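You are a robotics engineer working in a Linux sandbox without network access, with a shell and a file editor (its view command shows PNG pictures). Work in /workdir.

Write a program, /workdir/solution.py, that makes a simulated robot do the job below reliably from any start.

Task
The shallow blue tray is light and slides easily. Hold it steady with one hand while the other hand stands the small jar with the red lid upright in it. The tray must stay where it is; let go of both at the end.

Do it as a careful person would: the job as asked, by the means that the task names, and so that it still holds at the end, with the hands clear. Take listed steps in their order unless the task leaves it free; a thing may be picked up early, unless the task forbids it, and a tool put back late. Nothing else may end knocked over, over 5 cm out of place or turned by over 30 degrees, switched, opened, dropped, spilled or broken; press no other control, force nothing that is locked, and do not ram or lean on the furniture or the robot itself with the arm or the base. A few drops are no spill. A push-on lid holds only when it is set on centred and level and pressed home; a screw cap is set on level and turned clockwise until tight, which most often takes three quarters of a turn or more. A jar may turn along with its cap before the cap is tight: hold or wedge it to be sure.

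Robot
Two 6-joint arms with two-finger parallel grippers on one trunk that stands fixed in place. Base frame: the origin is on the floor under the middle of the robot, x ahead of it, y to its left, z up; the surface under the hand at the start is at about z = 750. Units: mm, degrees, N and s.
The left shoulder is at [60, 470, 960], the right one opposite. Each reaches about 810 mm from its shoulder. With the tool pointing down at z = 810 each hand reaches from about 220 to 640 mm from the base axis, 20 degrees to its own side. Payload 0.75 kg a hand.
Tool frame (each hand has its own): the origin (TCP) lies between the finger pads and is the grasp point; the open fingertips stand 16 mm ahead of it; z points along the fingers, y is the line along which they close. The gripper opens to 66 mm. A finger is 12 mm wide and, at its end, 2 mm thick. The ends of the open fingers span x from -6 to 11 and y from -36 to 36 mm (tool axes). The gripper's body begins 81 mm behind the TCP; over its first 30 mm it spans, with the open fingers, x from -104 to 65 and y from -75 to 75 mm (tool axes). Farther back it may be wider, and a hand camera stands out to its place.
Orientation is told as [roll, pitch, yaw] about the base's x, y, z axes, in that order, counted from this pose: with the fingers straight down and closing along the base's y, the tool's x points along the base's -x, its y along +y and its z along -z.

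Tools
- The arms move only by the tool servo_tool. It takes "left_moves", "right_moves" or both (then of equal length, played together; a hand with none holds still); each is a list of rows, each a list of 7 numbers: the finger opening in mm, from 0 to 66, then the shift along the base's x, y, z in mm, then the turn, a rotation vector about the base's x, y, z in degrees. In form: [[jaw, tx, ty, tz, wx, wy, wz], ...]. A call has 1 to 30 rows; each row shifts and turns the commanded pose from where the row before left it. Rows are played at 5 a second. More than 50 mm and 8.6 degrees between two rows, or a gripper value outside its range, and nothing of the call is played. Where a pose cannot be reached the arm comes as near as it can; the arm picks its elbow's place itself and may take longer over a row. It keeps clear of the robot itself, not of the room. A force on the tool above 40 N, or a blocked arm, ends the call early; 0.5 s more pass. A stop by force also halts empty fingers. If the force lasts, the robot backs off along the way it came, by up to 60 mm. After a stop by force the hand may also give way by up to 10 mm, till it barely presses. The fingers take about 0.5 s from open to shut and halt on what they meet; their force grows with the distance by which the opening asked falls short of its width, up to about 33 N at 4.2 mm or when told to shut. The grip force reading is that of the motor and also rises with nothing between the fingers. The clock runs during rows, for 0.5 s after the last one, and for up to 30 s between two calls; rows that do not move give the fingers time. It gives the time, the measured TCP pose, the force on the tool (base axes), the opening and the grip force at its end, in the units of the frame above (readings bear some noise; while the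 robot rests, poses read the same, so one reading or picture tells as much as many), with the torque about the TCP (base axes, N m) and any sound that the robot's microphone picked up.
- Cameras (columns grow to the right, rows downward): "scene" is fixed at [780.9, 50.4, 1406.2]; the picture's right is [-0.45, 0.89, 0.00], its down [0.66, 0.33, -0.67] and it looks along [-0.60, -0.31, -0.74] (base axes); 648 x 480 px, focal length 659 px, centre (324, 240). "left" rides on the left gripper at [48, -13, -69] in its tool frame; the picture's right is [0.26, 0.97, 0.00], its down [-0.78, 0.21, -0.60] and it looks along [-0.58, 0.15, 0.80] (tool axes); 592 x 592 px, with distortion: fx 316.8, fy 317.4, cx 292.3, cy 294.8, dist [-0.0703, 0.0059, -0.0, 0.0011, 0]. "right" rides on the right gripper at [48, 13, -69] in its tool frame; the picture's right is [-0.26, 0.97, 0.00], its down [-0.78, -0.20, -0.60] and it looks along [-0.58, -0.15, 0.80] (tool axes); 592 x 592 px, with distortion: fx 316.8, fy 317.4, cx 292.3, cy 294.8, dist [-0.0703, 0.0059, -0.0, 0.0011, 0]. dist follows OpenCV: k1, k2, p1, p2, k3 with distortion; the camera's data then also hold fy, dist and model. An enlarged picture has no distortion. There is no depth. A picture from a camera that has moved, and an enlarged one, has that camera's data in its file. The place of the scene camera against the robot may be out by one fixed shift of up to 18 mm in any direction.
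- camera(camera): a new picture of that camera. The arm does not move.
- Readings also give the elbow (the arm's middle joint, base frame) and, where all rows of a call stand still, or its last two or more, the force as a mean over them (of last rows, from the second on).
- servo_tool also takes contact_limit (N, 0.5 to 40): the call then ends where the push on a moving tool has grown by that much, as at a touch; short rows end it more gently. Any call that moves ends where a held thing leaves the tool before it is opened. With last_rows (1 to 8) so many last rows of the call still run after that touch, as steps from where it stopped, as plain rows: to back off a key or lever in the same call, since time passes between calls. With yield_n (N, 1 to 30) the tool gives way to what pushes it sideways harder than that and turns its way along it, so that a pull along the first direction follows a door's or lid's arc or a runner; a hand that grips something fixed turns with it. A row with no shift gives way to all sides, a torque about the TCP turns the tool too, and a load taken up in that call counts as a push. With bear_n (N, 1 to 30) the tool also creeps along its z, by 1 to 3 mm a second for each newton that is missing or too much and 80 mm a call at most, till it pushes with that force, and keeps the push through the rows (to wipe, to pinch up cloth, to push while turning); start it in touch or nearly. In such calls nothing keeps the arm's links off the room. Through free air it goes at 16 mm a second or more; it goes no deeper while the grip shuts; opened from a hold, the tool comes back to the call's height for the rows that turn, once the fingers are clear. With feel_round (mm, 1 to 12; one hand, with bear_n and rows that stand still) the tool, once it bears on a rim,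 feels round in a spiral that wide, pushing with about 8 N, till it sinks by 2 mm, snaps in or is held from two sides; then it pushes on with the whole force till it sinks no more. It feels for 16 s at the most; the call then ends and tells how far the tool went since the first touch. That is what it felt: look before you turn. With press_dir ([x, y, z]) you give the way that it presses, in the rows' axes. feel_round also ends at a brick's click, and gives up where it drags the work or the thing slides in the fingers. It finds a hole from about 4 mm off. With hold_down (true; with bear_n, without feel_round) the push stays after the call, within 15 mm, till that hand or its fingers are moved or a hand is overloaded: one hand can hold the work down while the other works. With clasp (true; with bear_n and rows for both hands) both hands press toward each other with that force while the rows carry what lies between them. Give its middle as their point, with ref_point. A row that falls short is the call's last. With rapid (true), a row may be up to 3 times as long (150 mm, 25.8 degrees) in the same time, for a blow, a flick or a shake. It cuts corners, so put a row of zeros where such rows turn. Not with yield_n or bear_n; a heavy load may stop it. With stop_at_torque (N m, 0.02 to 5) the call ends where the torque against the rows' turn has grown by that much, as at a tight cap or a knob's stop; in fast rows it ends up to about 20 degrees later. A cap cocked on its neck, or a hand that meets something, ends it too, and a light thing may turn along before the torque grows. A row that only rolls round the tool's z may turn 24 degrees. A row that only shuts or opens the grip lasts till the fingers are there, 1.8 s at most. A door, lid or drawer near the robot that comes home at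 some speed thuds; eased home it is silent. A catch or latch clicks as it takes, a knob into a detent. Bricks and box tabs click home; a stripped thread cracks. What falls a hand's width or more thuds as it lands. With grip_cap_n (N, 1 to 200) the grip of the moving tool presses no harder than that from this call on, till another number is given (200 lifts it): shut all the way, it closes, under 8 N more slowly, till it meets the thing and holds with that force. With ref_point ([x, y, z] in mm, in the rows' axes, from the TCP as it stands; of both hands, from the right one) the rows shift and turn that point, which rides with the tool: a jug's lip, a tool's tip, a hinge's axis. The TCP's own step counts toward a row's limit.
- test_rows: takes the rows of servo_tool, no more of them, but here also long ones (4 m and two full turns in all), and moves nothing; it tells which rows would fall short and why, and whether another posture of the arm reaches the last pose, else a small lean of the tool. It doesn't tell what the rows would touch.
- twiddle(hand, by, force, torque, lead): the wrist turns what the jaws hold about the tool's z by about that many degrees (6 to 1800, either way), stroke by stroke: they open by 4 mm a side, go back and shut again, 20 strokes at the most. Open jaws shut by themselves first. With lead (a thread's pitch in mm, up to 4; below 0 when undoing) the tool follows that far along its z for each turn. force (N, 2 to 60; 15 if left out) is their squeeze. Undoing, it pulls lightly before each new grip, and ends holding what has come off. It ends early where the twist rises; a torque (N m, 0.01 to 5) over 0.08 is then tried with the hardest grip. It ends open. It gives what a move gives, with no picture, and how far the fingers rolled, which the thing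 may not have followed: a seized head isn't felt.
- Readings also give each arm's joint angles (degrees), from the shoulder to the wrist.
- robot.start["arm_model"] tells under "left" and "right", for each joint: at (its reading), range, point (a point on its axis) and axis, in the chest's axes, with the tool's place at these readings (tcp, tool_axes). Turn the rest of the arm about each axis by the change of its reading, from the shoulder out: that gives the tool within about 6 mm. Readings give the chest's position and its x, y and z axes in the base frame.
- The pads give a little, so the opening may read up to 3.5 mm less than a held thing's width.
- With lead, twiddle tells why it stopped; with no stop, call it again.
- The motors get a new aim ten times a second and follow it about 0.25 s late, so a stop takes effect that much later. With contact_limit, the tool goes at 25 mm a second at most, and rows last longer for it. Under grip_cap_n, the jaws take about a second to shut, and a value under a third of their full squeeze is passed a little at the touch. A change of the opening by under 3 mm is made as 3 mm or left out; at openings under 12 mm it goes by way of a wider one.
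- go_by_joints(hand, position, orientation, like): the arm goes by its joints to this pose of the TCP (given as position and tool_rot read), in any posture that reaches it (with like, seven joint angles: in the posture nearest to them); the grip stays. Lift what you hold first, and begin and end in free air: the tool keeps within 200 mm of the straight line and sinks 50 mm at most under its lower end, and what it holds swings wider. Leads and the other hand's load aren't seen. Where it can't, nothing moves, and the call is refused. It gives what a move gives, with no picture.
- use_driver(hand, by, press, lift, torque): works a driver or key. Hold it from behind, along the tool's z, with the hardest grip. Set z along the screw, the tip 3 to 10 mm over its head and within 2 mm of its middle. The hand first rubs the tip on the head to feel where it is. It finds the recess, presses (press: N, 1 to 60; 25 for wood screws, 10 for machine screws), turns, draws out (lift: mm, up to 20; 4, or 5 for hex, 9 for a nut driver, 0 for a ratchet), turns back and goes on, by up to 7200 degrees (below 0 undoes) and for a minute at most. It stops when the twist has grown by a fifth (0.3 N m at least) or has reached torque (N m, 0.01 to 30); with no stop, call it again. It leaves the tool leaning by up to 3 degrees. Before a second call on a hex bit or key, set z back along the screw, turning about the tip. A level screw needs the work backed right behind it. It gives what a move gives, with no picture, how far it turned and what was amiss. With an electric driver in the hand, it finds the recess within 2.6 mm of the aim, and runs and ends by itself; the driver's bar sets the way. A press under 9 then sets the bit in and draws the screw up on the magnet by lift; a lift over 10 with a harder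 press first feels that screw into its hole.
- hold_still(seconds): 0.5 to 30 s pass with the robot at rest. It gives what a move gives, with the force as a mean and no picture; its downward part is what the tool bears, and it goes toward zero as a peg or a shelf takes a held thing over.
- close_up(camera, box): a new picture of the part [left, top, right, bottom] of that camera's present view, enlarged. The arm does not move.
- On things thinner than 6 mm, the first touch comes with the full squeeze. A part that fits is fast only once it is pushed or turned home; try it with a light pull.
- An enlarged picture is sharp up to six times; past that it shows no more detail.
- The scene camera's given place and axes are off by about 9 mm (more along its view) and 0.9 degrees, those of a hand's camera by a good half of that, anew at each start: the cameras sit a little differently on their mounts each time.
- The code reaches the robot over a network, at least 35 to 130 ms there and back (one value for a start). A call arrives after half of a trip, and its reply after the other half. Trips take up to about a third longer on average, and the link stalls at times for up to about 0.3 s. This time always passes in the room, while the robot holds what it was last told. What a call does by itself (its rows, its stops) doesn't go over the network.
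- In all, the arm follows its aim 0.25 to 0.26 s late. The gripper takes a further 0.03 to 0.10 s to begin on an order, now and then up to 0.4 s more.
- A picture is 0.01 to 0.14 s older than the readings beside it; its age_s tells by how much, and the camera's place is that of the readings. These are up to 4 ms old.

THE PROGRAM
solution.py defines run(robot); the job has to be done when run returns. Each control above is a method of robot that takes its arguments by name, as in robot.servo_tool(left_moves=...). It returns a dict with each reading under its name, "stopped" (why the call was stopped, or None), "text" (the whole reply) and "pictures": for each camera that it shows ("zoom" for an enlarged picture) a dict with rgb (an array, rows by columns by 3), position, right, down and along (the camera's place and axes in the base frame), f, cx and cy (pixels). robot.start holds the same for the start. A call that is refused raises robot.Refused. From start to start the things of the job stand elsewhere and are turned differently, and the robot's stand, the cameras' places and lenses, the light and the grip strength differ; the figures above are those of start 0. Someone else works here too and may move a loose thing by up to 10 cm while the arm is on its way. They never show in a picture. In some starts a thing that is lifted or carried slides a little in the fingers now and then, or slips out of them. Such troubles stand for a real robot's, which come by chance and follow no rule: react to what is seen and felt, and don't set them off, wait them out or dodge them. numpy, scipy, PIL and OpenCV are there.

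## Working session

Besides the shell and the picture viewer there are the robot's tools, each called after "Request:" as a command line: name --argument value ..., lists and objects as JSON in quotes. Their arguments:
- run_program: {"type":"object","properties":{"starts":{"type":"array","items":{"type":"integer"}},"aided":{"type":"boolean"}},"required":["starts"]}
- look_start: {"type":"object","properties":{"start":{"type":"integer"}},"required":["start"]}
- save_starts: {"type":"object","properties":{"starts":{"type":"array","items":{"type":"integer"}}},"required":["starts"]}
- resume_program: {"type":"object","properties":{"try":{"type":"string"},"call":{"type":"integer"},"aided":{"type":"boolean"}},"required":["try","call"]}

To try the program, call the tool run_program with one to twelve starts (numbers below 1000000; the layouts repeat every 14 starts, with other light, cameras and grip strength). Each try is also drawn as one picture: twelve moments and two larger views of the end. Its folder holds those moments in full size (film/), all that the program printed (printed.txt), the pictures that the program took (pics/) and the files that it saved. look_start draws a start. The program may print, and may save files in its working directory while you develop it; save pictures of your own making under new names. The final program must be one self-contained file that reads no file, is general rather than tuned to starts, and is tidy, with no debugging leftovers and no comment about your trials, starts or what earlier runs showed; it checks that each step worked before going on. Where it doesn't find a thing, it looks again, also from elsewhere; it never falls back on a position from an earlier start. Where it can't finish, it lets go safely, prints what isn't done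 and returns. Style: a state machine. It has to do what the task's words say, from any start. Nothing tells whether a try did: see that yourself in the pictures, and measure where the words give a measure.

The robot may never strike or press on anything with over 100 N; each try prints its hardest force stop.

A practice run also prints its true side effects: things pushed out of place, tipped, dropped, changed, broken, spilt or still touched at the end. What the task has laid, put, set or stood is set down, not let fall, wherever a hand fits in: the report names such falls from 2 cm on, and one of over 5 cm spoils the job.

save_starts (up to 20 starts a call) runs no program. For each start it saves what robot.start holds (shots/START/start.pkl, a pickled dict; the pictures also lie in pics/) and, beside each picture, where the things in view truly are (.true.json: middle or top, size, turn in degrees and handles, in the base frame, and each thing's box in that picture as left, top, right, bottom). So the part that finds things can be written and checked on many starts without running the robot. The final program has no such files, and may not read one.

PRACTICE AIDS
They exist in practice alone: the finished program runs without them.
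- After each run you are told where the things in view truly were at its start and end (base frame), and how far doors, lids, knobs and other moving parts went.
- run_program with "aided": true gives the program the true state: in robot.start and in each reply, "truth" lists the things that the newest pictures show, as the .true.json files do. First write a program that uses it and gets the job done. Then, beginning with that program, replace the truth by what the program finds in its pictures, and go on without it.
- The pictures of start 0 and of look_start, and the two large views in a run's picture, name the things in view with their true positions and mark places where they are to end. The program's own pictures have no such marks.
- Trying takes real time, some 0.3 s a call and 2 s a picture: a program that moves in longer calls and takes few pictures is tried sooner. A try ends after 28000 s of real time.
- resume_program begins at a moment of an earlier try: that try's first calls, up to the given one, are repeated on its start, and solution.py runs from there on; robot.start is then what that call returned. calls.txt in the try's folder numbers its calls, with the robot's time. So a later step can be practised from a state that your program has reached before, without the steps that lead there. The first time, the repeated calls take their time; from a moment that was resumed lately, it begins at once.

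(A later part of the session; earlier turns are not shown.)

Request:
run_program --starts '[62,63,64,65,66,67,68,69,70,71,72,73]'

```text
start 62: the program ran to its end; ended at 90 s after 59 calls; force stops 0; side effects: none; picture: runs/019_start62/film.png
truly, at the start (base frame, mm): blue motor tray middle [365.0, -8.0, 767.0], turned -180.0 degrees; M3 parts jar middle [380.0, -142.0, 777.0], turned -90.0 degrees; blue motor tray top [365.0, -8.0, 752.0], turned -180.0 degrees; blue jar lid middle [380.0, -262.0, 802.0], turned -90.0 degrees; red jar lid middle [380.0, -142.0, 802.0], turned -90.0 degrees; M2 parts jar middle [380.0, -262.0, 777.0], turned -90.0 degrees; yellow battery middle [545.0, -300.0, 768.0], turned -90.0 degrees; battery checker middle [565.0, -200.0, 766.0], turned 0.0 degrees; radio pitch stick middle [626.0, -86.0, 814.0], turned to -0.0 degrees (shut -25.0, open 25.0); charge lead plug middle [612.0, -236.0, 754.0], turned 180.0 degrees; yellow battery black lead middle [543.0, -401.0, 758.0]; yellow battery red lead middle [550.0, -401.0, 762.0]; radio roll gimbal middle [626.0, -86.0, 788.0], turned to 0.0 degrees (shut -25.0, open 25.0); blue battery middle [635.0, -300.0, 766.0], turned -90.0 degrees; charge lead middle [637.0, -181.0, 753.0]; radio beeper switch middle [658.0, -98.0, 803.0], turned to -20.0 degrees (shut -20.0, open 20.0)
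truly, at the end (base frame, mm): blue motor tray middle [365.0, -11.0, 767.0], turned 180.0 degrees; M3 parts jar middle [386.0, -8.0, 779.0], turned -91.0 degrees; blue motor tray top [365.0, -11.0, 752.0], turned 180.0 degrees; blue jar lid middle [380.0, -262.0, 802.0], turned -90.0 degrees; M2 parts jar middle [380.0, -262.0, 777.0], turned -90.0 degrees; yellow battery middle [545.0, -300.0, 768.0], turned -90.0 degrees; circuit board middle [575.0, 255.0, 756.0], turned -84.0 degrees; battery checker middle [565.0, -200.0, 766.0], turned 0.0 degrees; circuit board middle [575.0, 180.0, 756.0], turned -98.0 degrees; red jar lid middle [386.0, -8.0, 804.0], turned -91.0 degrees; yellow battery red lead middle [550.0, -401.0, 762.0]; yellow battery black lead middle [543.0, -401.0, 758.0]; charge lead plug middle [612.0, -236.0, 754.0], turned 180.0 degrees; radio pitch stick middle [626.0, -86.0, 814.0], turned to -0.0 degrees (shut -25.0, open 25.0); parts dish middle [585.0, 102.0, 762.0], turned -90.0 degrees; blue battery middle [635.0, -300.0, 766.0], turned -90.0 degrees
truly, parts that move: radio pitch stick turns from -25 (shut) to 25 (open) degrees: -0 at the start, -0 to -0 on the way, -0 at the end; radio roll gimbal turns from -25 (shut) to 25 (open) degrees: 0 at the start, 0 to 0 on the way, 0 at the end; radio beeper switch turns from -20 (shut) to 20 (open) degrees: -20 at the start, -20 to -20 on the way, -20 at the end; radio throttle stick turns from -25 (shut) to 25 (open) degrees: -25 at the start, -25 to -25 on the way, -25 at the end; radio yaw gimbal turns from -25 (shut) to 25 (open) degrees: 0 at the start, 0 to 0 on the way, 0 at the end; radio power button slides from 0 (shut) to 2 (open) mm: -0 at the start, -0 to -0 on the way, -0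 at the end
The jar stands in the tray, and both hands are clear.

start 63: the program ran to its end; ended at 119 s after 84 calls; force stops 0; side effects: none; picture: runs/019_start63/film.png
truly, at the start (base frame, mm): blue motor tray middle [448.0, 28.0, 767.0], turned -143.0 degrees; M3 parts jar middle [430.0, -150.0, 777.0], turned -90.0 degrees; blue motor tray top [448.0, 28.0, 752.0], turned -143.0 degrees; red jar lid middle [430.0, -150.0, 802.0], turned -90.0 degrees; blue jar lid middle [430.0, -270.0, 802.0], turned -90.0 degrees; M2 parts jar middle [430.0, -270.0, 777.0], turned -90.0 degrees; parts dish middle [635.0, 102.0, 762.0], turned -90.0 degrees; circuit board middle [625.0, 180.0, 756.0], turned -98.0 degrees; radio throttle stick middle [664.0, 6.0, 811.0], turned to -25.0 degrees (shut -25.0, open 25.0); radio yaw gimbal middle [676.0, 6.0, 788.0], turned to 0.0 degrees (shut -25.0, open 25.0); circuit board middle [625.0, 255.0, 756.0], turned -84.0 degrees; radio power button middle [672.0, -40.0, 792.0], slid to -0.0 (shut 0.0, open 2.0); radio controller middle [678.0, -40.0, 774.0], turned -90.0 degrees; battery checker middle [615.0, -200.0, 766.0], turned 0.0 degrees; radio pitch stick middle [676.0, -86.0, 814.0], turned to -0.0 degrees (shut -25.0, open 25.0); yellow battery middle [595.0, -300.0, 768.0], turned -90.0 degrees
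truly, at the end (base frame, mm): blue motor tray middle [448.0, 27.0, 767.0], turned -143.0 degrees; M3 parts jar middle [432.0, 16.0, 779.0], turned -76.0 degrees; blue motor tray top [448.0, 27.0, 752.0], turned -143.0 degrees; blue jar lid middle [430.0, -270.0, 802.0], turned -90.0 degrees; M2 parts jar middle [430.0, -270.0, 777.0], turned -90.0 degrees; red jar lid middle [432.0, 16.0, 804.0], turned -76.0 degrees; yellow battery middle [595.0, -300.0, 768.0], turned -90.0 degrees; circuit board middle [625.0, 255.0, 756.0], turned -84.0 degrees; battery checker middle [615.0, -200.0, 766.0], turned 0.0 degrees; circuit board middle [625.0, 180.0, 756.0], turned -98.0 degrees; yellow battery black lead middle [593.0, -401.0, 758.0]; yellow battery red lead middle [600.0, -401.0, 762.0]; charge lead plug middle [662.0, -236.0, 754.0], turned 180.0 degrees; parts dish middle [635.0, 102.0, 762.0], turned -90.0 degrees; blue battery middle [685.0, -300.0, 766.0], turned -90.0 degrees; radio roll gimbal middle [676.0, -86.0, 788.0], turned to 0.0 degrees (shut -25.0, open 25.0)
truly, parts that move: radio throttle stick turns from -25 (shut) to 25 (open) degrees: -25 at the start, -25 to -25 on the way, -25 at the end; radio yaw gimbal turns from -25 (shut) to 25 (open) degrees: 0 at the start, 0 to 0 on the way, 0 at the end; radio power button slides from 0 (shut) to 2 (open) mm: -0 at the start, -0 to -0 on the way, -0 at the end; radio pitch stick turns from -25 (shut) to 25 (open) degrees: -0 at the start, -0 to -0 on the way, -0 at the end; radio arm switch turns from -20 (shut) to 20 (open) degrees: -20 at the start, -20 to -20 on the way, -20 at the end; radio roll gimbal turns from -25 (shut) to 25 (open) degrees: 0 at the start, 0 to 0 on the way, 0 at the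 end; radio beeper switch turns from -20 (shut) to 20 (open) degrees: -20 at the start, -20 to -20 on the way, -20 at the end; charger mode dial turns from -30 (shut) to 30 (open) degrees: 30 at the start, 30 to 30 on the way, 30 at the end
LIFT_JAR: the jar has slid in the fingers
The jar stands in the tray, and both hands are clear.

start 64: the program ran to its end; ended at 75 s after 57 calls; force stops 0; side effects: none; picture: runs/019_start64/film.png
truly, at the start (base frame, mm): blue motor tray middle [519.0, -53.0, 767.0], turned -126.0 degrees; M3 parts jar middle [480.0, -239.0, 777.0], turned -90.0 degrees; blue motor tray top [519.0, -53.0, 752.0], turned -126.0 degrees; blue jar lid middle [480.0, -359.0, 802.0], turned -90.0 degrees; red jar lid middle [480.0, -239.0, 802.0], turned -90.0 degrees; M2 parts jar middle [480.0, -359.0, 777.0], turned -90.0 degrees; yellow battery middle [645.0, -350.0, 768.0], turned -90.0 degrees; battery checker middle [665.0, -250.0, 766.0], turned 0.0 degrees; yellow battery black lead middle [643.0, -451.0, 758.0]; yellow battery red lead middle [651.0, -451.0, 762.0]; charge lead plug middle [712.0, -286.0, 754.0], turned -180.0 degrees; radio pitch stick middle [726.0, -136.0, 814.0], turned to -0.0 degrees (shut -25.0, open 25.0); blue battery middle [735.0, -350.0, 766.0], turned -90.0 degrees; radio roll gimbal middle [726.0, -136.0, 788.0], turned to 0.0 degrees (shut -25.0, open 25.0); charge lead middle [737.0, -231.0, 753.0]; radio beeper switch middle [759.0, -148.0, 803.0], turned to -20.0 degrees (shut -20.0, open 20.0)
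truly, at the end (base frame, mm): blue motor tray middle [520.0, -53.0, 767.0], turned -126.0 degrees; M3 parts jar middle [507.0, -66.0, 779.0], turned -67.0 degrees; blue motor tray top [520.0, -53.0, 752.0], turned -126.0 degrees; blue jar lid middle [480.0, -359.0, 802.0], turned -90.0 degrees; M2 parts jar middle [480.0, -359.0, 777.0], turned -90.0 degrees; red jar lid middle [507.0, -66.0, 804.0], turned -67.0 degrees; yellow battery middle [645.0, -350.0, 768.0], turned -90.0 degrees; battery checker middle [665.0, -250.0, 766.0], turned 0.0 degrees; circuit board middle [675.0, 205.0, 756.0], turned -84.0 degrees; radio pitch stick middle [726.0, -136.0, 814.0], turned to -0.0 degrees (shut -25.0, open 25.0); circuit board middle [675.0, 130.0, 756.0], turned -98.0 degrees; charge lead plug middle [712.0, -286.0, 754.0], turned -180.0 degrees; radio roll gimbal middle [726.0, -136.0, 788.0], turned to 0.0 degrees (shut -25.0, open 25.0); yellow battery black lead middle [643.0, -451.0, 758.0]; yellow battery red lead middle [651.0, -451.0, 762.0]; radio power button middle [722.0, -90.0, 792.0], slid to -0.0 (shut 0.0, open 2.0)
truly, parts that move: radio pitch stick turns from -25 (shut) to 25 (open) degrees: -0 at the start, -0 to -0 on the way, -0 at the end; radio roll gimbal turns from -25 (shut) to 25 (open) degrees: 0 at the start, 0 to 0 on the way, 0 at the end; radio beeper switch turns from -20 (shut) to 20 (open) degrees: -20 at the start, -20 to -20 on the way, -20 at the end; radio throttle stick turns from -25 (shut) to 25 (open) degrees: -25 at the start, -25 to -25 on the way, -25 at the end; radio yaw gimbal turns from -25 (shut) to 25 (open) degrees: 0 at the start, 0 to 0 on the way, 0 at the end; radio power button slides from 0 (shut)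 to 2 (open) mm: -0 at the start, -0 to -0 on the way, -0 at the end; radio arm switch turns from -20 (shut) to 20 (open) degrees: -20 at the start, -20 to -20 on the way, -20 at the end
The jar stands in the tray, and both hands are clear.

start 65: the program ran to its end; ended at 81 s after 56 calls; force stops 0; side effects: none; picture: runs/019_start65/film.png
truly, at the start (base frame, mm): blue motor tray middle [454.0, 175.0, 767.0], turned -150.0 degrees; M3 parts jar middle [430.0, 8.0, 777.0], turned -90.0 degrees; blue motor tray top [454.0, 175.0, 752.0], turned -150.0 degrees; blue jar lid middle [430.0, -112.0, 802.0], turned -90.0 degrees; red jar lid middle [430.0, 8.0, 802.0], turned -90.0 degrees; M2 parts jar middle [430.0, -112.0, 777.0], turned -90.0 degrees; battery checker middle [615.0, -150.0, 766.0], turned 0.0 degrees; yellow battery middle [595.0, -250.0, 768.0], turned -90.0 degrees; radio pitch stick middle [676.0, -36.0, 814.0], turned to -0.0 degrees (shut -25.0, open 25.0); radio roll gimbal middle [676.0, -36.0, 788.0], turned to 0.0 degrees (shut -25.0, open 25.0); radio throttle stick middle [664.0, 56.0, 811.0], turned to -25.0 degrees (shut -25.0, open 25.0); radio power button middle [672.0, 10.0, 792.0], slid to -0.0 (shut 0.0, open 2.0); circuit board middle [625.0, 230.0, 756.0], turned -98.0 degrees; radio controller middle [678.0, 10.0, 774.0], turned -90.0 degrees; charge lead plug middle [662.0, -186.0, 754.0], turned -180.0 degrees; circuit board middle [625.0, 305.0, 756.0], turned -84.0 degrees
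truly, at the end (base frame, mm): blue motor tray middle [454.0, 175.0, 767.0], turned -150.0 degrees; M3 parts jar middle [440.0, 163.0, 779.0], turned -10.0 degrees; blue motor tray top [454.0, 175.0, 752.0], turned -150.0 degrees; red jar lid middle [440.0, 163.0, 804.0], turned -10.0 degrees; blue jar lid middle [430.0, -112.0, 802.0], turned -90.0 degrees; M2 parts jar middle [430.0, -112.0, 777.0], turned -90.0 degrees; yellow battery middle [595.0, -250.0, 768.0], turned -90.0 degrees; circuit board middle [625.0, 230.0, 756.0], turned -98.0 degrees; circuit board middle [625.0, 305.0, 756.0], turned -84.0 degrees; yellow battery black lead middle [593.0, -351.0, 758.0]; yellow battery red lead middle [601.0, -351.0, 762.0]; battery checker middle [615.0, -150.0, 766.0], turned 0.0 degrees; parts dish middle [635.0, 152.0, 762.0], turned -90.0 degrees; charge lead plug middle [662.0, -186.0, 754.0], turned -180.0 degrees; yellow battery plug middle [599.0, -426.0, 754.0], turned -180.0 degrees; radio throttle stick middle [664.0, 56.0, 811.0], turned to -25.0 degrees (shut -25.0, open 25.0)
truly, parts that move: radio pitch stick turns from -25 (shut) to 25 (open) degrees: -0 at the start, -0 to -0 on the way, -0 at the end; radio roll gimbal turns from -25 (shut) to 25 (open) degrees: 0 at the start, 0 to 0 on the way, 0 at the end; radio throttle stick turns from -25 (shut) to 25 (open) degrees: -25 at the start, -25 to -25 on the way, -25 at the end; radio power button slides from 0 (shut) to 2 (open) mm: -0 at the start, -0 to -0 on the way, -0 at the end; radio yaw gimbal turns from -25 (shut) to 25 (open) degrees: 0 at the start, 0 to 0 on the way, 0 at the end; radio arm switch turns from -20 (shut) to 20 (open) degrees: -20 at the start, -20 to -20 on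 the way, -20 at the end
The jar stands in the tray, and both hands are clear.

start 66: the program ran to its end; ended at 113 s after 81 calls; force stops 0; side effects: none; picture: runs/019_start66/film.png
truly, at the start (base frame, mm): blue motor tray middle [433.0, 44.0, 767.0], turned -77.0 degrees; M3 parts jar middle [480.0, -200.0, 777.0], turned -90.0 degrees; blue motor tray top [433.0, 44.0, 752.0], turned -77.0 degrees; red jar lid middle [480.0, -200.0, 802.0], turned -90.0 degrees; blue jar lid middle [480.0, -320.0, 802.0], turned -90.0 degrees; M2 parts jar middle [480.0, -320.0, 777.0], turned -90.0 degrees; battery checker middle [665.0, -250.0, 766.0], turned 0.0 degrees; yellow battery middle [645.0, -350.0, 768.0], turned -90.0 degrees; radio pitch stick middle [726.0, -136.0, 814.0], turned to -0.0 degrees (shut -25.0, open 25.0); radio roll gimbal middle [726.0, -136.0, 788.0], turned to 0.0 degrees (shut -25.0, open 25.0); radio throttle stick middle [714.0, -44.0, 811.0], turned to -25.0 degrees (shut -25.0, open 25.0); radio power button middle [722.0, -90.0, 792.0], slid to -0.0 (shut 0.0, open 2.0)
truly, at the end (base frame, mm): blue motor tray middle [433.0, 44.0, 767.0], turned -77.0 degrees; M3 parts jar middle [435.0, 37.0, 779.0], turned -87.0 degrees; blue motor tray top [433.0, 44.0, 752.0], turned -77.0 degrees; blue jar lid middle [480.0, -320.0, 802.0], turned -90.0 degrees; M2 parts jar middle [480.0, -320.0, 777.0], turned -90.0 degrees; red jar lid middle [435.0, 37.0, 804.0], turned -87.0 degrees; yellow battery middle [645.0, -350.0, 768.0], turned -90.0 degrees; battery checker middle [665.0, -250.0, 766.0], turned 0.0 degrees; circuit board middle [675.0, 205.0, 756.0], turned -84.0 degrees; circuit board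 middle [675.0, 130.0, 756.0], turned -98.0 degrees; radio pitch stick middle [726.0, -136.0, 814.0], turned to -0.0 degrees (shut -25.0, open 25.0); charge lead plug middle [712.0, -286.0, 754.0], turned 180.0 degrees; yellow battery black lead middle [643.0, -451.0, 758.0]; yellow battery red lead middle [650.0, -451.0, 762.0]; radio roll gimbal middle [726.0, -136.0, 788.0], turned to 0.0 degrees (shut -25.0, open 25.0); radio power button middle [722.0, -90.0, 792.0], slid to -0.0 (shut 0.0, open 2.0)
truly, parts that move: radio pitch stick turns from -25 (shut) to 25 (open) degrees: -0 at the start, -0 to -0 on the way, -0 at the end; radio roll gimbal turns from -25 (shut) to 25 (open) degrees: 0 at the start, 0 to 0 on the way, 0 at the end; radio throttle stick turns from -25 (shut) to 25 (open) degrees: -25 at the start, -25 to -25 on the way, -25 at the end; radio power button slides from 0 (shut) to 2 (open) mm: -0 at the start, -0 to -0 on the way, -0 at the end; radio beeper switch turns from -20 (shut) to 20 (open) degrees: -20 at the start, -20 to -20 on the way, -20 at the end; radio yaw gimbal turns from -25 (shut) to 25 (open) degrees: 0 at the start, 0 to 0 on the way, 0 at the end; radio arm switch turns from -20 (shut) to 20 (open) degrees: -20 at the start, -20 to -20 on the way, -20 at the end
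LIFT_JAR: the jar has slid in the fingers
The jar stands in the tray, and both hands are clear.

start 67: the program ran to its end; ended at 79 s after 57 calls; force stops 0; side effects: none; picture: runs/019_start67/film.png
truly, at the start (base frame, mm): blue motor tray middle [409.0, 192.0, 767.0], turned 136.0 degrees; M3 parts jar middle [430.0, -141.0, 777.0], turned -90.0 degrees; blue motor tray top [409.0, 192.0, 752.0], turned 136.0 degrees; red jar lid middle [430.0, -141.0, 802.0], turned -90.0 degrees; blue jar lid middle [430.0, -261.0, 802.0], turned -90.0 degrees; M2 parts jar middle [430.0, -261.0, 777.0], turned -90.0 degrees; circuit board middle [625.0, 180.0, 756.0], turned -98.0 degrees; parts dish middle [635.0, 102.0, 762.0], turned -90.0 degrees; radio throttle stick middle [664.0, 6.0, 811.0], turned to -25.0 degrees (shut -25.0, open 25.0); circuit board middle [625.0, 255.0, 756.0], turned -84.0 degrees; radio yaw gimbal middle [676.0, 6.0, 788.0], turned to 0.0 degrees (shut -25.0, open 25.0)
truly, at the end (base frame, mm): blue motor tray middle [409.0, 191.0, 767.0], turned 137.0 degrees; M3 parts jar middle [423.0, 182.0, 779.0], turned 11.0 degrees; blue motor tray top [409.0, 191.0, 752.0], turned 137.0 degrees; red jar lid middle [423.0, 182.0, 804.0], turned 11.0 degrees; blue jar lid middle [430.0, -261.0, 802.0], turned -90.0 degrees; M2 parts jar middle [430.0, -261.0, 777.0], turned -90.0 degrees; yellow battery middle [595.0, -300.0, 768.0], turned -90.0 degrees; circuit board middle [625.0, 255.0, 756.0], turned -84.0 degrees; circuit board middle [625.0, 180.0, 756.0], turned -98.0 degrees; battery checker middle [615.0, -200.0, 766.0], turned 0.0 degrees; yellow battery black lead middle [593.0, -401.0, 758.0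]; yellow battery red lead middle [600.0, -401.0, 762.0]; parts dish middle [635.0, 102.0, 762.0], turned -90.0 degrees; charge lead plug middle [662.0, -236.0, 754.0], turned 180.0 degrees; radio pitch stick middle [676.0, -86.0, 814.0], turned to -0.0 degrees (shut -25.0, open 25.0); blue battery middle [685.0, -300.0, 766.0], turned -90.0 degrees
truly, parts that move: radio throttle stick turns from -25 (shut) to 25 (open) degrees: -25 at the start, -25 to -25 on the way, -25 at the end; radio yaw gimbal turns from -25 (shut) to 25 (open) degrees: 0 at the start, 0 to 0 on the way, 0 at the end; radio arm switch turns from -20 (shut) to 20 (open) degrees: -20 at the start, -20 to -20 on the way, -20 at the end; radio pitch stick turns from -25 (shut) to 25 (open) degrees: -0 at the start, -0 to -0 on the way, -0 at the end; radio roll gimbal turns from -25 (shut) to 25 (open) degrees: 0 at the start, 0 to 0 on the way, 0 at the end; radio beeper switch turns from -20 (shut) to 20 (open) degrees: -20 at the start, -20 to -20 on the way, -20 at the end; radio power button slides from 0 (shut) to 2 (open) mm: -0 at the start, -0 to -0 on the way, -0 at the end
The jar stands in the tray, and both hands are clear.

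start 68: the program ran to its end; ended at 81 s after 55 calls; force stops 0; side effects: none; picture: runs/019_start68/film.png
truly, at the start (base frame, mm): blue motor tray middle [425.0, 181.0, 767.0], turned 116.0 degrees; M3 parts jar middle [480.0, 67.0, 777.0], turned -90.0 degrees; blue motor tray top [425.0, 181.0, 752.0], turned 116.0 degrees; blue jar lid middle [480.0, -53.0, 802.0], turned -90.0 degrees; M2 parts jar middle [480.0, -53.0, 777.0], turned -90.0 degrees; red jar lid middle [480.0, 67.0, 802.0], turned -90.0 degrees; circuit board middle [675.0, 255.0, 756.0], turned -84.0 degrees; soldering iron cord middle [709.0, 506.0, 756.0]; soldering iron middle [813.0, 370.0, 790.0], turned 0.0 degrees; parts dish middle [685.0, 102.0, 762.0], turned -90.0 degrees; battery checker middle [665.0, -200.0, 766.0], turned 0.0 degrees; radio throttle stick middle [714.0, 6.0, 811.0], turned to -25.0 degrees (shut -25.0, open 25.0); iron stand middle [800.0, 370.0, 775.0], turned -90.0 degrees; solder wire tube middle [801.0, 258.0, 757.0], turned -20.0 degrees; radio pitch stick middle [726.0, -86.0, 814.0], turned to -0.0 degrees (shut -25.0, open 25.0); radio power button middle [722.0, -40.0, 792.0], slid to -0.0 (shut 0.0, open 2.0)
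truly, at the end (base frame, mm): blue motor tray middle [427.0, 180.0, 767.0], turned 115.0 degrees; M3 parts jar middle [431.0, 165.0, 779.0], turned -35.0 degrees; blue motor tray top [427.0, 180.0, 752.0], turned 115.0 degrees; red jar lid middle [431.0, 165.0, 804.0], turned -35.0 degrees; blue jar lid middle [480.0, -53.0, 802.0], turned -90.0 degrees; M2 parts jar middle [480.0, -53.0, 777.0], turned -90.0 degrees; yellow battery middle [645.0, -300.0, 768.0], turned -90.0 degrees; circuit board middle [675.0, 255.0, 756.0], turned -84.0 degrees; circuit board middle [675.0, 180.0, 756.0], turned -98.0 degrees; battery checker middle [665.0, -200.0, 766.0], turned 0.0 degrees; yellow battery black lead middle [643.0, -401.0, 758.0]; yellow battery red lead middle [650.0, -401.0, 762.0]; parts dish middle [685.0, 102.0, 762.0], turned -90.0 degrees; charge lead plug middle [712.0, -236.0, 754.0], turned 180.0 degrees; blue battery middle [735.0, -300.0, 766.0], turned -90.0 degrees; radio roll gimbal middle [726.0, -86.0, 788.0], turned to 0.0 degrees (shut -25.0, open 25.0)
truly, parts that move: radio throttle stick turns from -25 (shut) to 25 (open) degrees: -25 at the start, -25 to -25 on the way, -25 at the end; radio pitch stick turns from -25 (shut) to 25 (open) degrees: -0 at the start, -0 to -0 on the way, -0 at the end; radio power button slides from 0 (shut) to 2 (open) mm: -0 at the start, -0 to -0 on the way, -0 at the end; radio roll gimbal turns from -25 (shut) to 25 (open) degrees: 0 at the start, 0 to 0 on the way, 0 at the end; radio yaw gimbal turns from -25 (shut) to 25 (open) degrees: 0 at the start, 0 to 0 on the way, 0 at the end; radio beeper switch turns from -20 (shut) to 20 (open) degrees: -20 at the start, -20 to -20 on the way, -20 at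 the end; radio arm switch turns from -20 (shut) to 20 (open) degrees: -20 at the start, -20 to -20 on the way, -20 at the end
The jar stands in the tray, and both hands are clear.

start 69: the program ran to its end; ended at 85 s after 57 calls; force stops 0; side effects: none; picture: runs/019_start69/film.png
truly, at the start (base frame, mm): blue motor tray middle [437.0, 72.0, 767.0], turned -149.0 degrees; M3 parts jar middle [430.0, -94.0, 777.0], turned -90.0 degrees; blue motor tray top [437.0, 72.0, 752.0], turned -149.0 degrees; blue jar lid middle [430.0, -214.0, 802.0], turned -90.0 degrees; red jar lid middle [430.0, -94.0, 802.0], turned -90.0 degrees; M2 parts jar middle [430.0, -214.0, 777.0], turned -90.0 degrees; battery checker middle [615.0, -250.0, 766.0], turned 0.0 degrees; radio pitch stick middle [676.0, -136.0, 814.0], turned to -0.0 degrees (shut -25.0, open 25.0); yellow battery middle [595.0, -350.0, 768.0], turned -90.0 degrees; radio throttle stick middle [664.0, -44.0, 811.0], turned to -25.0 degrees (shut -25.0, open 25.0)
truly, at the end (base frame, mm): blue motor tray middle [437.0, 72.0, 767.0], turned -149.0 degrees; M3 parts jar middle [415.0, 61.0, 779.0], turned -132.0 degrees; blue motor tray top [437.0, 72.0, 752.0], turned -149.0 degrees; blue jar lid middle [430.0, -214.0, 802.0], turned -90.0 degrees; M2 parts jar middle [430.0, -214.0, 777.0], turned -90.0 degrees; red jar lid middle [415.0, 61.0, 804.0], turned -132.0 degrees; circuit board middle [625.0, 205.0, 756.0], turned -84.0 degrees; yellow battery middle [595.0, -350.0, 768.0], turned -90.0 degrees; battery checker middle [615.0, -250.0, 766.0], turned 0.0 degrees; radio pitch stick middle [676.0, -136.0, 814.0], turned to -0.0 degrees (shut -25.0, open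 25.0); radio roll gimbal middle [676.0, -136.0, 788.0], turned to 0.0 degrees (shut -25.0, open 25.0); charge lead plug middle [662.0, -286.0, 754.0], turned 180.0 degrees; radio beeper switch middle [708.0, -148.0, 803.0], turned to -20.0 degrees (shut -20.0, open 20.0); yellow battery black lead middle [593.0, -451.0, 758.0]; yellow battery red lead middle [600.0, -451.0, 762.0]; charge lead middle [687.0, -231.0, 753.0]
truly, parts that move: radio pitch stick turns from -25 (shut) to 25 (open) degrees: -0 at the start, -0 to -0 on the way, -0 at the end; radio throttle stick turns from -25 (shut) to 25 (open) degrees: -25 at the start, -25 to -25 on the way, -25 at the end; radio roll gimbal turns from -25 (shut) to 25 (open) degrees: 0 at the start, 0 to 0 on the way, 0 at the end; radio power button slides from 0 (shut) to 2 (open) mm: -0 at the start, -0 to -0 on the way, -0 at the end; charger mode dial turns from -30 (shut) to 30 (open) degrees: 30 at the start, 30 to 30 on the way, 30 at the end; charger start button slides from 0 (shut) to 2 (open) mm: -0 at the start, -0 to -0 on the way, -0 at the end; charger stop button slides from 0 (shut) to 2 (open) mm: -0 at the start, -0 to -0 on the way, -0 at the end; brass wool slides from 0 (shut) to 7 (open) mm: -0 at the start, -0 to -0 on the way, -0 at the end
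The jar stands in the tray, and both hands are clear.

start 70: the program ran to its end; ended at 86 s after 58 calls; force stops 0; side effects: none; picture: runs/019_start70/film.png
truly, at the start (base frame, mm): blue motor tray middle [446.0, -45.0, 767.0], turned 77.0 degrees; M3 parts jar middle [480.0, -223.0, 777.0], turned -90.0 degrees; blue motor tray top [446.0, -45.0, 752.0], turned 77.0 degrees; blue jar lid middle [480.0, -343.0, 802.0], turned -90.0 degrees; red jar lid middle [480.0, -223.0, 802.0], turned -90.0 degrees; M2 parts jar middle [480.0, -343.0, 777.0], turned -90.0 degrees; yellow battery middle [645.0, -350.0, 768.0], turned -90.0 degrees; battery checker middle [665.0, -250.0, 766.0], turned 0.0 degrees; circuit board middle [675.0, 130.0, 756.0], turned -98.0 degrees; yellow battery black lead middle [643.0, -451.0, 758.0]; yellow battery red lead middle [650.0, -451.0, 762.0]; parts dish middle [685.0, 52.0, 762.0], turned -90.0 degrees; radio throttle stick middle [714.0, -44.0, 811.0], turned to -25.0 degrees (shut -25.0, open 25.0); circuit board middle [675.0, 205.0, 756.0], turned -84.0 degrees
truly, at the end (base frame, mm): blue motor tray middle [447.0, -47.0, 767.0], turned 77.0 degrees; M3 parts jar middle [445.0, -68.0, 779.0], turned -101.0 degrees; blue motor tray top [447.0, -47.0, 752.0], turned 77.0 degrees; red jar lid middle [445.0, -68.0, 804.0], turned -101.0 degrees; blue jar lid middle [480.0, -343.0, 802.0], turned -90.0 degrees; M2 parts jar middle [480.0, -343.0, 777.0], turned -90.0 degrees; yellow battery middle [645.0, -350.0, 768.0], turned -90.0 degrees; battery checker middle [665.0, -250.0, 766.0], turned 0.0 degrees; radio pitch stick middle [726.0, -136.0, 814.0], turned to -0.0 degrees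 (shut -25.0, open 25.0); charge lead plug middle [712.0, -286.0, 754.0], turned 180.0 degrees; radio roll gimbal middle [726.0, -136.0, 788.0], turned to 0.0 degrees (shut -25.0, open 25.0); yellow battery black lead middle [643.0, -451.0, 758.0]; yellow battery red lead middle [650.0, -451.0, 762.0]; radio power button middle [722.0, -90.0, 792.0], slid to -0.0 (shut 0.0, open 2.0); radio throttle stick middle [714.0, -44.0, 811.0], turned to -25.0 degrees (shut -25.0, open 25.0); charge lead middle [737.0, -231.0, 753.0]
truly, parts that move: radio throttle stick turns from -25 (shut) to 25 (open) degrees: -25 at the start, -25 to -25 on the way, -25 at the end; radio pitch stick turns from -25 (shut) to 25 (open) degrees: -0 at the start, -0 to -0 on the way, -0 at the end; radio roll gimbal turns from -25 (shut) to 25 (open) degrees: 0 at the start, 0 to 0 on the way, 0 at the end; radio beeper switch turns from -20 (shut) to 20 (open) degrees: -20 at the start, -20 to -20 on the way, -20 at the end; radio power button slides from 0 (shut) to 2 (open) mm: -0 at the start, -0 to -0 on the way, -0 at the end; radio yaw gimbal turns from -25 (shut) to 25 (open) degrees: 0 at the start, 0 to 0 on the way, 0 at the end
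The jar stands in the tray, and both hands are clear.

start 71: the program ran to its end; ended at 138 s after 110 calls; force stops 0; side effects: none; picture: runs/019_start71/film.png
truly, at the start (base frame, mm): blue motor tray middle [315.0, 177.0, 767.0], turned 51.0 degrees; M3 parts jar middle [322.0, -90.0, 777.0], turned -90.0 degrees; blue motor tray top [315.0, 177.0, 752.0], turned 51.0 degrees; red jar lid middle [322.0, -90.0, 802.0], turned -90.0 degrees; circuit board middle [575.0, 255.0, 756.0], turned -84.0 degrees; blue jar lid middle [322.0, -210.0, 802.0], turned -90.0 degrees; circuit board middle [575.0, 180.0, 756.0], turned -98.0 degrees; soldering iron middle [713.0, 370.0, 790.0], turned 0.0 degrees; M2 parts jar middle [322.0, -210.0, 777.0], turned -90.0 degrees; soldering iron cord middle [609.0, 506.0, 756.0]; solder wire tube middle [701.0, 258.0, 757.0], turned -20.0 degrees; iron stand middle [700.0, 370.0, 775.0], turned -90.0 degrees; parts dish middle [585.0, 102.0, 762.0], turned -90.0 degrees; nail brush middle [720.0, 185.0, 767.0], turned -10.0 degrees; soldering station switch middle [800.0, 468.0, 833.0], turned to -20.0 degrees (shut -20.0, open 20.0); radio throttle stick middle [614.0, 6.0, 811.0], turned to -25.0 degrees (shut -25.0, open 25.0)
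truly, at the end (base frame, mm): blue motor tray middle [313.0, 177.0, 767.0], turned 51.0 degrees; M3 parts jar middle [303.0, 165.0, 779.0], turned -114.0 degrees; red jar lid middle [303.0, 165.0, 804.0], turned -114.0 degrees; yellow battery middle [545.0, -300.0, 768.0], turned -90.0 degrees; battery checker middle [565.0, -200.0, 766.0], turned 0.0 degrees; yellow battery red lead middle [550.0, -401.0, 762.0]; yellow battery black lead middle [543.0, -401.0, 758.0]; charge lead plug middle [612.0, -236.0, 754.0], turned 180.0 degrees; circuit board middle [575.0, 180.0, 756.0], turned -98.0 degrees; blue battery middle [635.0, -300.0, 766.0], turned -90.0 degrees; parts dish middle [585.0, 102.0, 762.0], turned -90.0 degrees; charge lead middle [637.0, -181.0, 753.0]; circuit board middle [575.0, 255.0, 756.0], turned -84.0 degrees; charge lead socket middle [662.0, -233.0, 754.0], turned 0.0 degrees; yellow battery plug middle [549.0, -476.0, 754.0], turned -180.0 degrees; blue battery black lead middle [633.0, -402.0, 758.0]
truly, parts that move: soldering station switch turns from -20 (shut) to 20 (open) degrees: -20 at the start, -20 to -20 on the way, -20 at the end; radio throttle stick turns from -25 (shut) to 25 (open) degrees: -25 at the start, -25 to -25 on the way, -25 at the end; radio arm switch turns from -20 (shut) to 20 (open) degrees: -20 at the start, -20 to -20 on the way, -20 at the end; radio yaw gimbal turns from -25 (shut) to 25 (open) degrees: 0 at the start, 0 to 0 on the way, 0 at the end; radio power button slides from 0 (shut) to 2 (open) mm: -0 at the start, -0 to -0 on the way, -0 at the end; radio pitch stick turns from -25 (shut) to 25 (open) degrees: -0 at the start, -0 to -0 on the way, -0 at the end; radio roll gimbal turns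 from -25 (shut) to 25 (open) degrees: 0 at the start, 0 to 0 on the way, 0 at the end; charger mode dial turns from -30 (shut) to 30 (open) degrees: 30 at the start, 30 to 30 on the way, 30 at the end
CARRY_JAR: the jar has slid in the fingers
LIFT_JAR: the jar has slid in the fingers
The jar stands in the tray, and both hands are clear.

start 72: the program ran to its end; ended at 73 s after 52 calls; force stops 0; side effects: none; picture: runs/019_start72/film.png
truly, at the start (base frame, mm): blue motor tray middle [492.0, 32.0, 767.0], turned 7.0 degrees; M3 parts jar middle [574.0, -90.0, 777.0], turned -90.0 degrees; blue motor tray top [492.0, 32.0, 752.0], turned 7.0 degrees; blue jar lid middle [574.0, -210.0, 802.0], turned -90.0 degrees; red jar lid middle [574.0, -90.0, 802.0], turned -90.0 degrees; M2 parts jar middle [574.0, -210.0, 777.0], turned -90.0 degrees; yellow battery middle [645.0, -300.0, 768.0], turned -90.0 degrees; battery checker middle [665.0, -200.0, 766.0], turned 0.0 degrees; circuit board middle [675.0, 180.0, 756.0], turned -98.0 degrees; parts dish middle [685.0, 102.0, 762.0], turned -90.0 degrees; yellow battery black lead middle [643.0, -401.0, 758.0]; yellow battery red lead middle [650.0, -401.0, 762.0]
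truly, at the end (base frame, mm): blue motor tray middle [493.0, 30.0, 767.0], turned 7.0 degrees; M3 parts jar middle [481.0, 29.0, 779.0], turned -95.0 degrees; blue motor tray top [493.0, 30.0, 752.0], turned 7.0 degrees; blue jar lid middle [574.0, -210.0, 802.0], turned -90.0 degrees; M2 parts jar middle [574.0, -210.0, 777.0], turned -90.0 degrees; red jar lid middle [481.0, 29.0, 804.0], turned -95.0 degrees; yellow battery middle [645.0, -300.0, 768.0], turned -90.0 degrees; battery checker middle [665.0, -200.0, 766.0], turned 0.0 degrees; circuit board middle [675.0, 255.0, 756.0], turned -84.0 degrees; circuit board middle [675.0, 180.0, 756.0], turned -98.0 degrees; yellow battery black lead middle [643.0, -401.0, 758.0]; yellow battery red lead middle [650.0, -401.0, 762.0]; charge lead plug middle [712.0, -236.0, 754.0], turned 180.0 degrees; parts dish middle [685.0, 102.0, 762.0], turned -90.0 degrees; radio pitch stick middle [726.0, -86.0, 814.0], turned to -0.0 degrees (shut -25.0, open 25.0); blue battery middle [735.0, -300.0, 766.0], turned -90.0 degrees
truly, parts that move: radio throttle stick turns from -25 (shut) to 25 (open) degrees: -25 at the start, -25 to -25 on the way, -25 at the end; radio pitch stick turns from -25 (shut) to 25 (open) degrees: -0 at the start, -0 to -0 on the way, -0 at the end; radio roll gimbal turns from -25 (shut) to 25 (open) degrees: 0 at the start, 0 to 0 on the way, 0 at the end; radio yaw gimbal turns from -25 (shut) to 25 (open) degrees: 0 at the start, 0 to 0 on the way, 0 at the end; radio power button slides from 0 (shut) to 2 (open) mm: -0 at the start, -0 to -0 on the way, -0 at the end; radio arm switch turns from -20 (shut) to 20 (open) degrees: -20 at the start, -20 to -20 on the way, -20 at the end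; radio beeper switch turns from -20 (shut) to 20 (open) degrees: -20 at the start, -20 to -20 on the way, -20 at the end; spare 2306 motor bell turns from 0 (shut) to 360 (open) degrees: -0 at the start, -0 to -0 on the way, -0 at the end
The jar stands in the tray, and both hands are clear.

start 73: the program ran to its end; ended at 85 s after 61 calls; force stops 0; side effects: none; picture: runs/019_start73/film.png
truly, at the start (base frame, mm): blue motor tray middle [397.0, 138.0, 767.0], turned 163.0 degrees; M3 parts jar middle [430.0, -78.0, 777.0], turned -90.0 degrees; blue motor tray top [397.0, 138.0, 752.0], turned 163.0 degrees; blue jar lid middle [430.0, -198.0, 802.0], turned -90.0 degrees; red jar lid middle [430.0, -78.0, 802.0], turned -90.0 degrees; M2 parts jar middle [430.0, -198.0, 777.0], turned -90.0 degrees; circuit board middle [625.0, 130.0, 756.0], turned -98.0 degrees; circuit board middle [625.0, 205.0, 756.0], turned -84.0 degrees; battery checker middle [615.0, -250.0, 766.0], turned 0.0 degrees; parts dish middle [635.0, 52.0, 762.0], turned -90.0 degrees; radio pitch stick middle [676.0, -136.0, 814.0], turned to -0.0 degrees (shut -25.0, open 25.0); radio throttle stick middle [664.0, -44.0, 811.0], turned to -25.0 degrees (shut -25.0, open 25.0); yellow battery middle [595.0, -350.0, 768.0], turned -90.0 degrees; radio power button middle [672.0, -90.0, 792.0], slid to -0.0 (shut 0.0, open 2.0); radio roll gimbal middle [676.0, -136.0, 788.0], turned to 0.0 degrees (shut -25.0, open 25.0); radio controller middle [678.0, -90.0, 774.0], turned -90.0 degrees
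truly, at the end (base frame, mm): blue motor tray middle [396.0, 138.0, 767.0], turned 163.0 degrees; M3 parts jar middle [378.0, 144.0, 779.0], turned -55.0 degrees; blue motor tray top [396.0, 138.0, 752.0], turned 163.0 degrees; blue jar lid middle [430.0, -198.0, 802.0], turned -90.0 degrees; red jar lid middle [378.0, 144.0, 804.0], turned -55.0 degrees; M2 parts jar middle [430.0, -198.0, 777.0], turned -90.0 degrees; yellow battery middle [595.0, -350.0, 768.0], turned -90.0 degrees; battery checker middle [615.0, -250.0, 766.0], turned 0.0 degrees; circuit board middle [625.0, 205.0, 756.0], turned -84.0 degrees; circuit board middle [625.0, 130.0, 756.0], turned -98.0 degrees; radio pitch stick middle [676.0, -136.0, 814.0], turned to -0.0 degrees (shut -25.0, open 25.0); charge lead plug middle [662.0, -286.0, 754.0], turned 180.0 degrees; radio roll gimbal middle [676.0, -136.0, 788.0], turned to 0.0 degrees (shut -25.0, open 25.0); yellow battery black lead middle [593.0, -451.0, 758.0]; yellow battery red lead middle [600.0, -451.0, 762.0]; radio beeper switch middle [708.0, -148.0, 803.0], turned to -20.0 degrees (shut -20.0, open 20.0)
truly, parts that move: radio pitch stick turns from -25 (shut) to 25 (open) degrees: -0 at the start, -0 to -0 on the way, -0 at the end; radio throttle stick turns from -25 (shut) to 25 (open) degrees: -25 at the start, -25 to -25 on the way, -25 at the end; radio power button slides from 0 (shut) to 2 (open) mm: -0 at the start, -0 to -0 on the way, -0 at the end; radio roll gimbal turns from -25 (shut) to 25 (open) degrees: 0 at the start, 0 to 0 on the way, 0 at the end; radio beeper switch turns from -20 (shut) to 20 (open) degrees: -20 at the start, -20 to -20 on the way, -20 at the end; charger mode dial turns from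 -30 (shut) to 30 (open) degrees: 30 at the start, 30 to 30 on the way, 30 at the end; radio yaw gimbal turns from -25 (shut) to 25 (open) degrees: 0 at the start, 0 to 0 on the way, 0 at the end; radio arm switch turns from -20 (shut) to 20 (open) degrees: -20 at the start, -20 to -20 on the way, -20 at the end
The jar stands in the tray, and both hands are clear.
```

```bash
cd /workdir; cp solution.py dev/final_v2.py; ls runs/019_start71/film; python3 - <<'EOF'
import cv2,numpy as np,glob
ims=[]
for s in range(62,74):
    f=cv2.imread(f'runs/019_start{s}/film.png')[600:1000,50:590]
    f=cv2.resize(f,(405,300),interpolation=cv2.INTER_AREA);cv2.putText(f,str(s),(5,25),0,.8,(0,255,255),2);ims.append(f)
cv2.imwrite('dev/t.png',np.vstack([np.hstack(ims[i:i+4]) for i in (0,4,8)]))
EOF
```

```text
00_0s.png
01_8s.png
02_28s.png
03_34s.png
04_52s.png
05_62s.png
06_76s.png
07_87s.png
08_98s.png
09_111s.png
10_135s.png
11_138s.png
```

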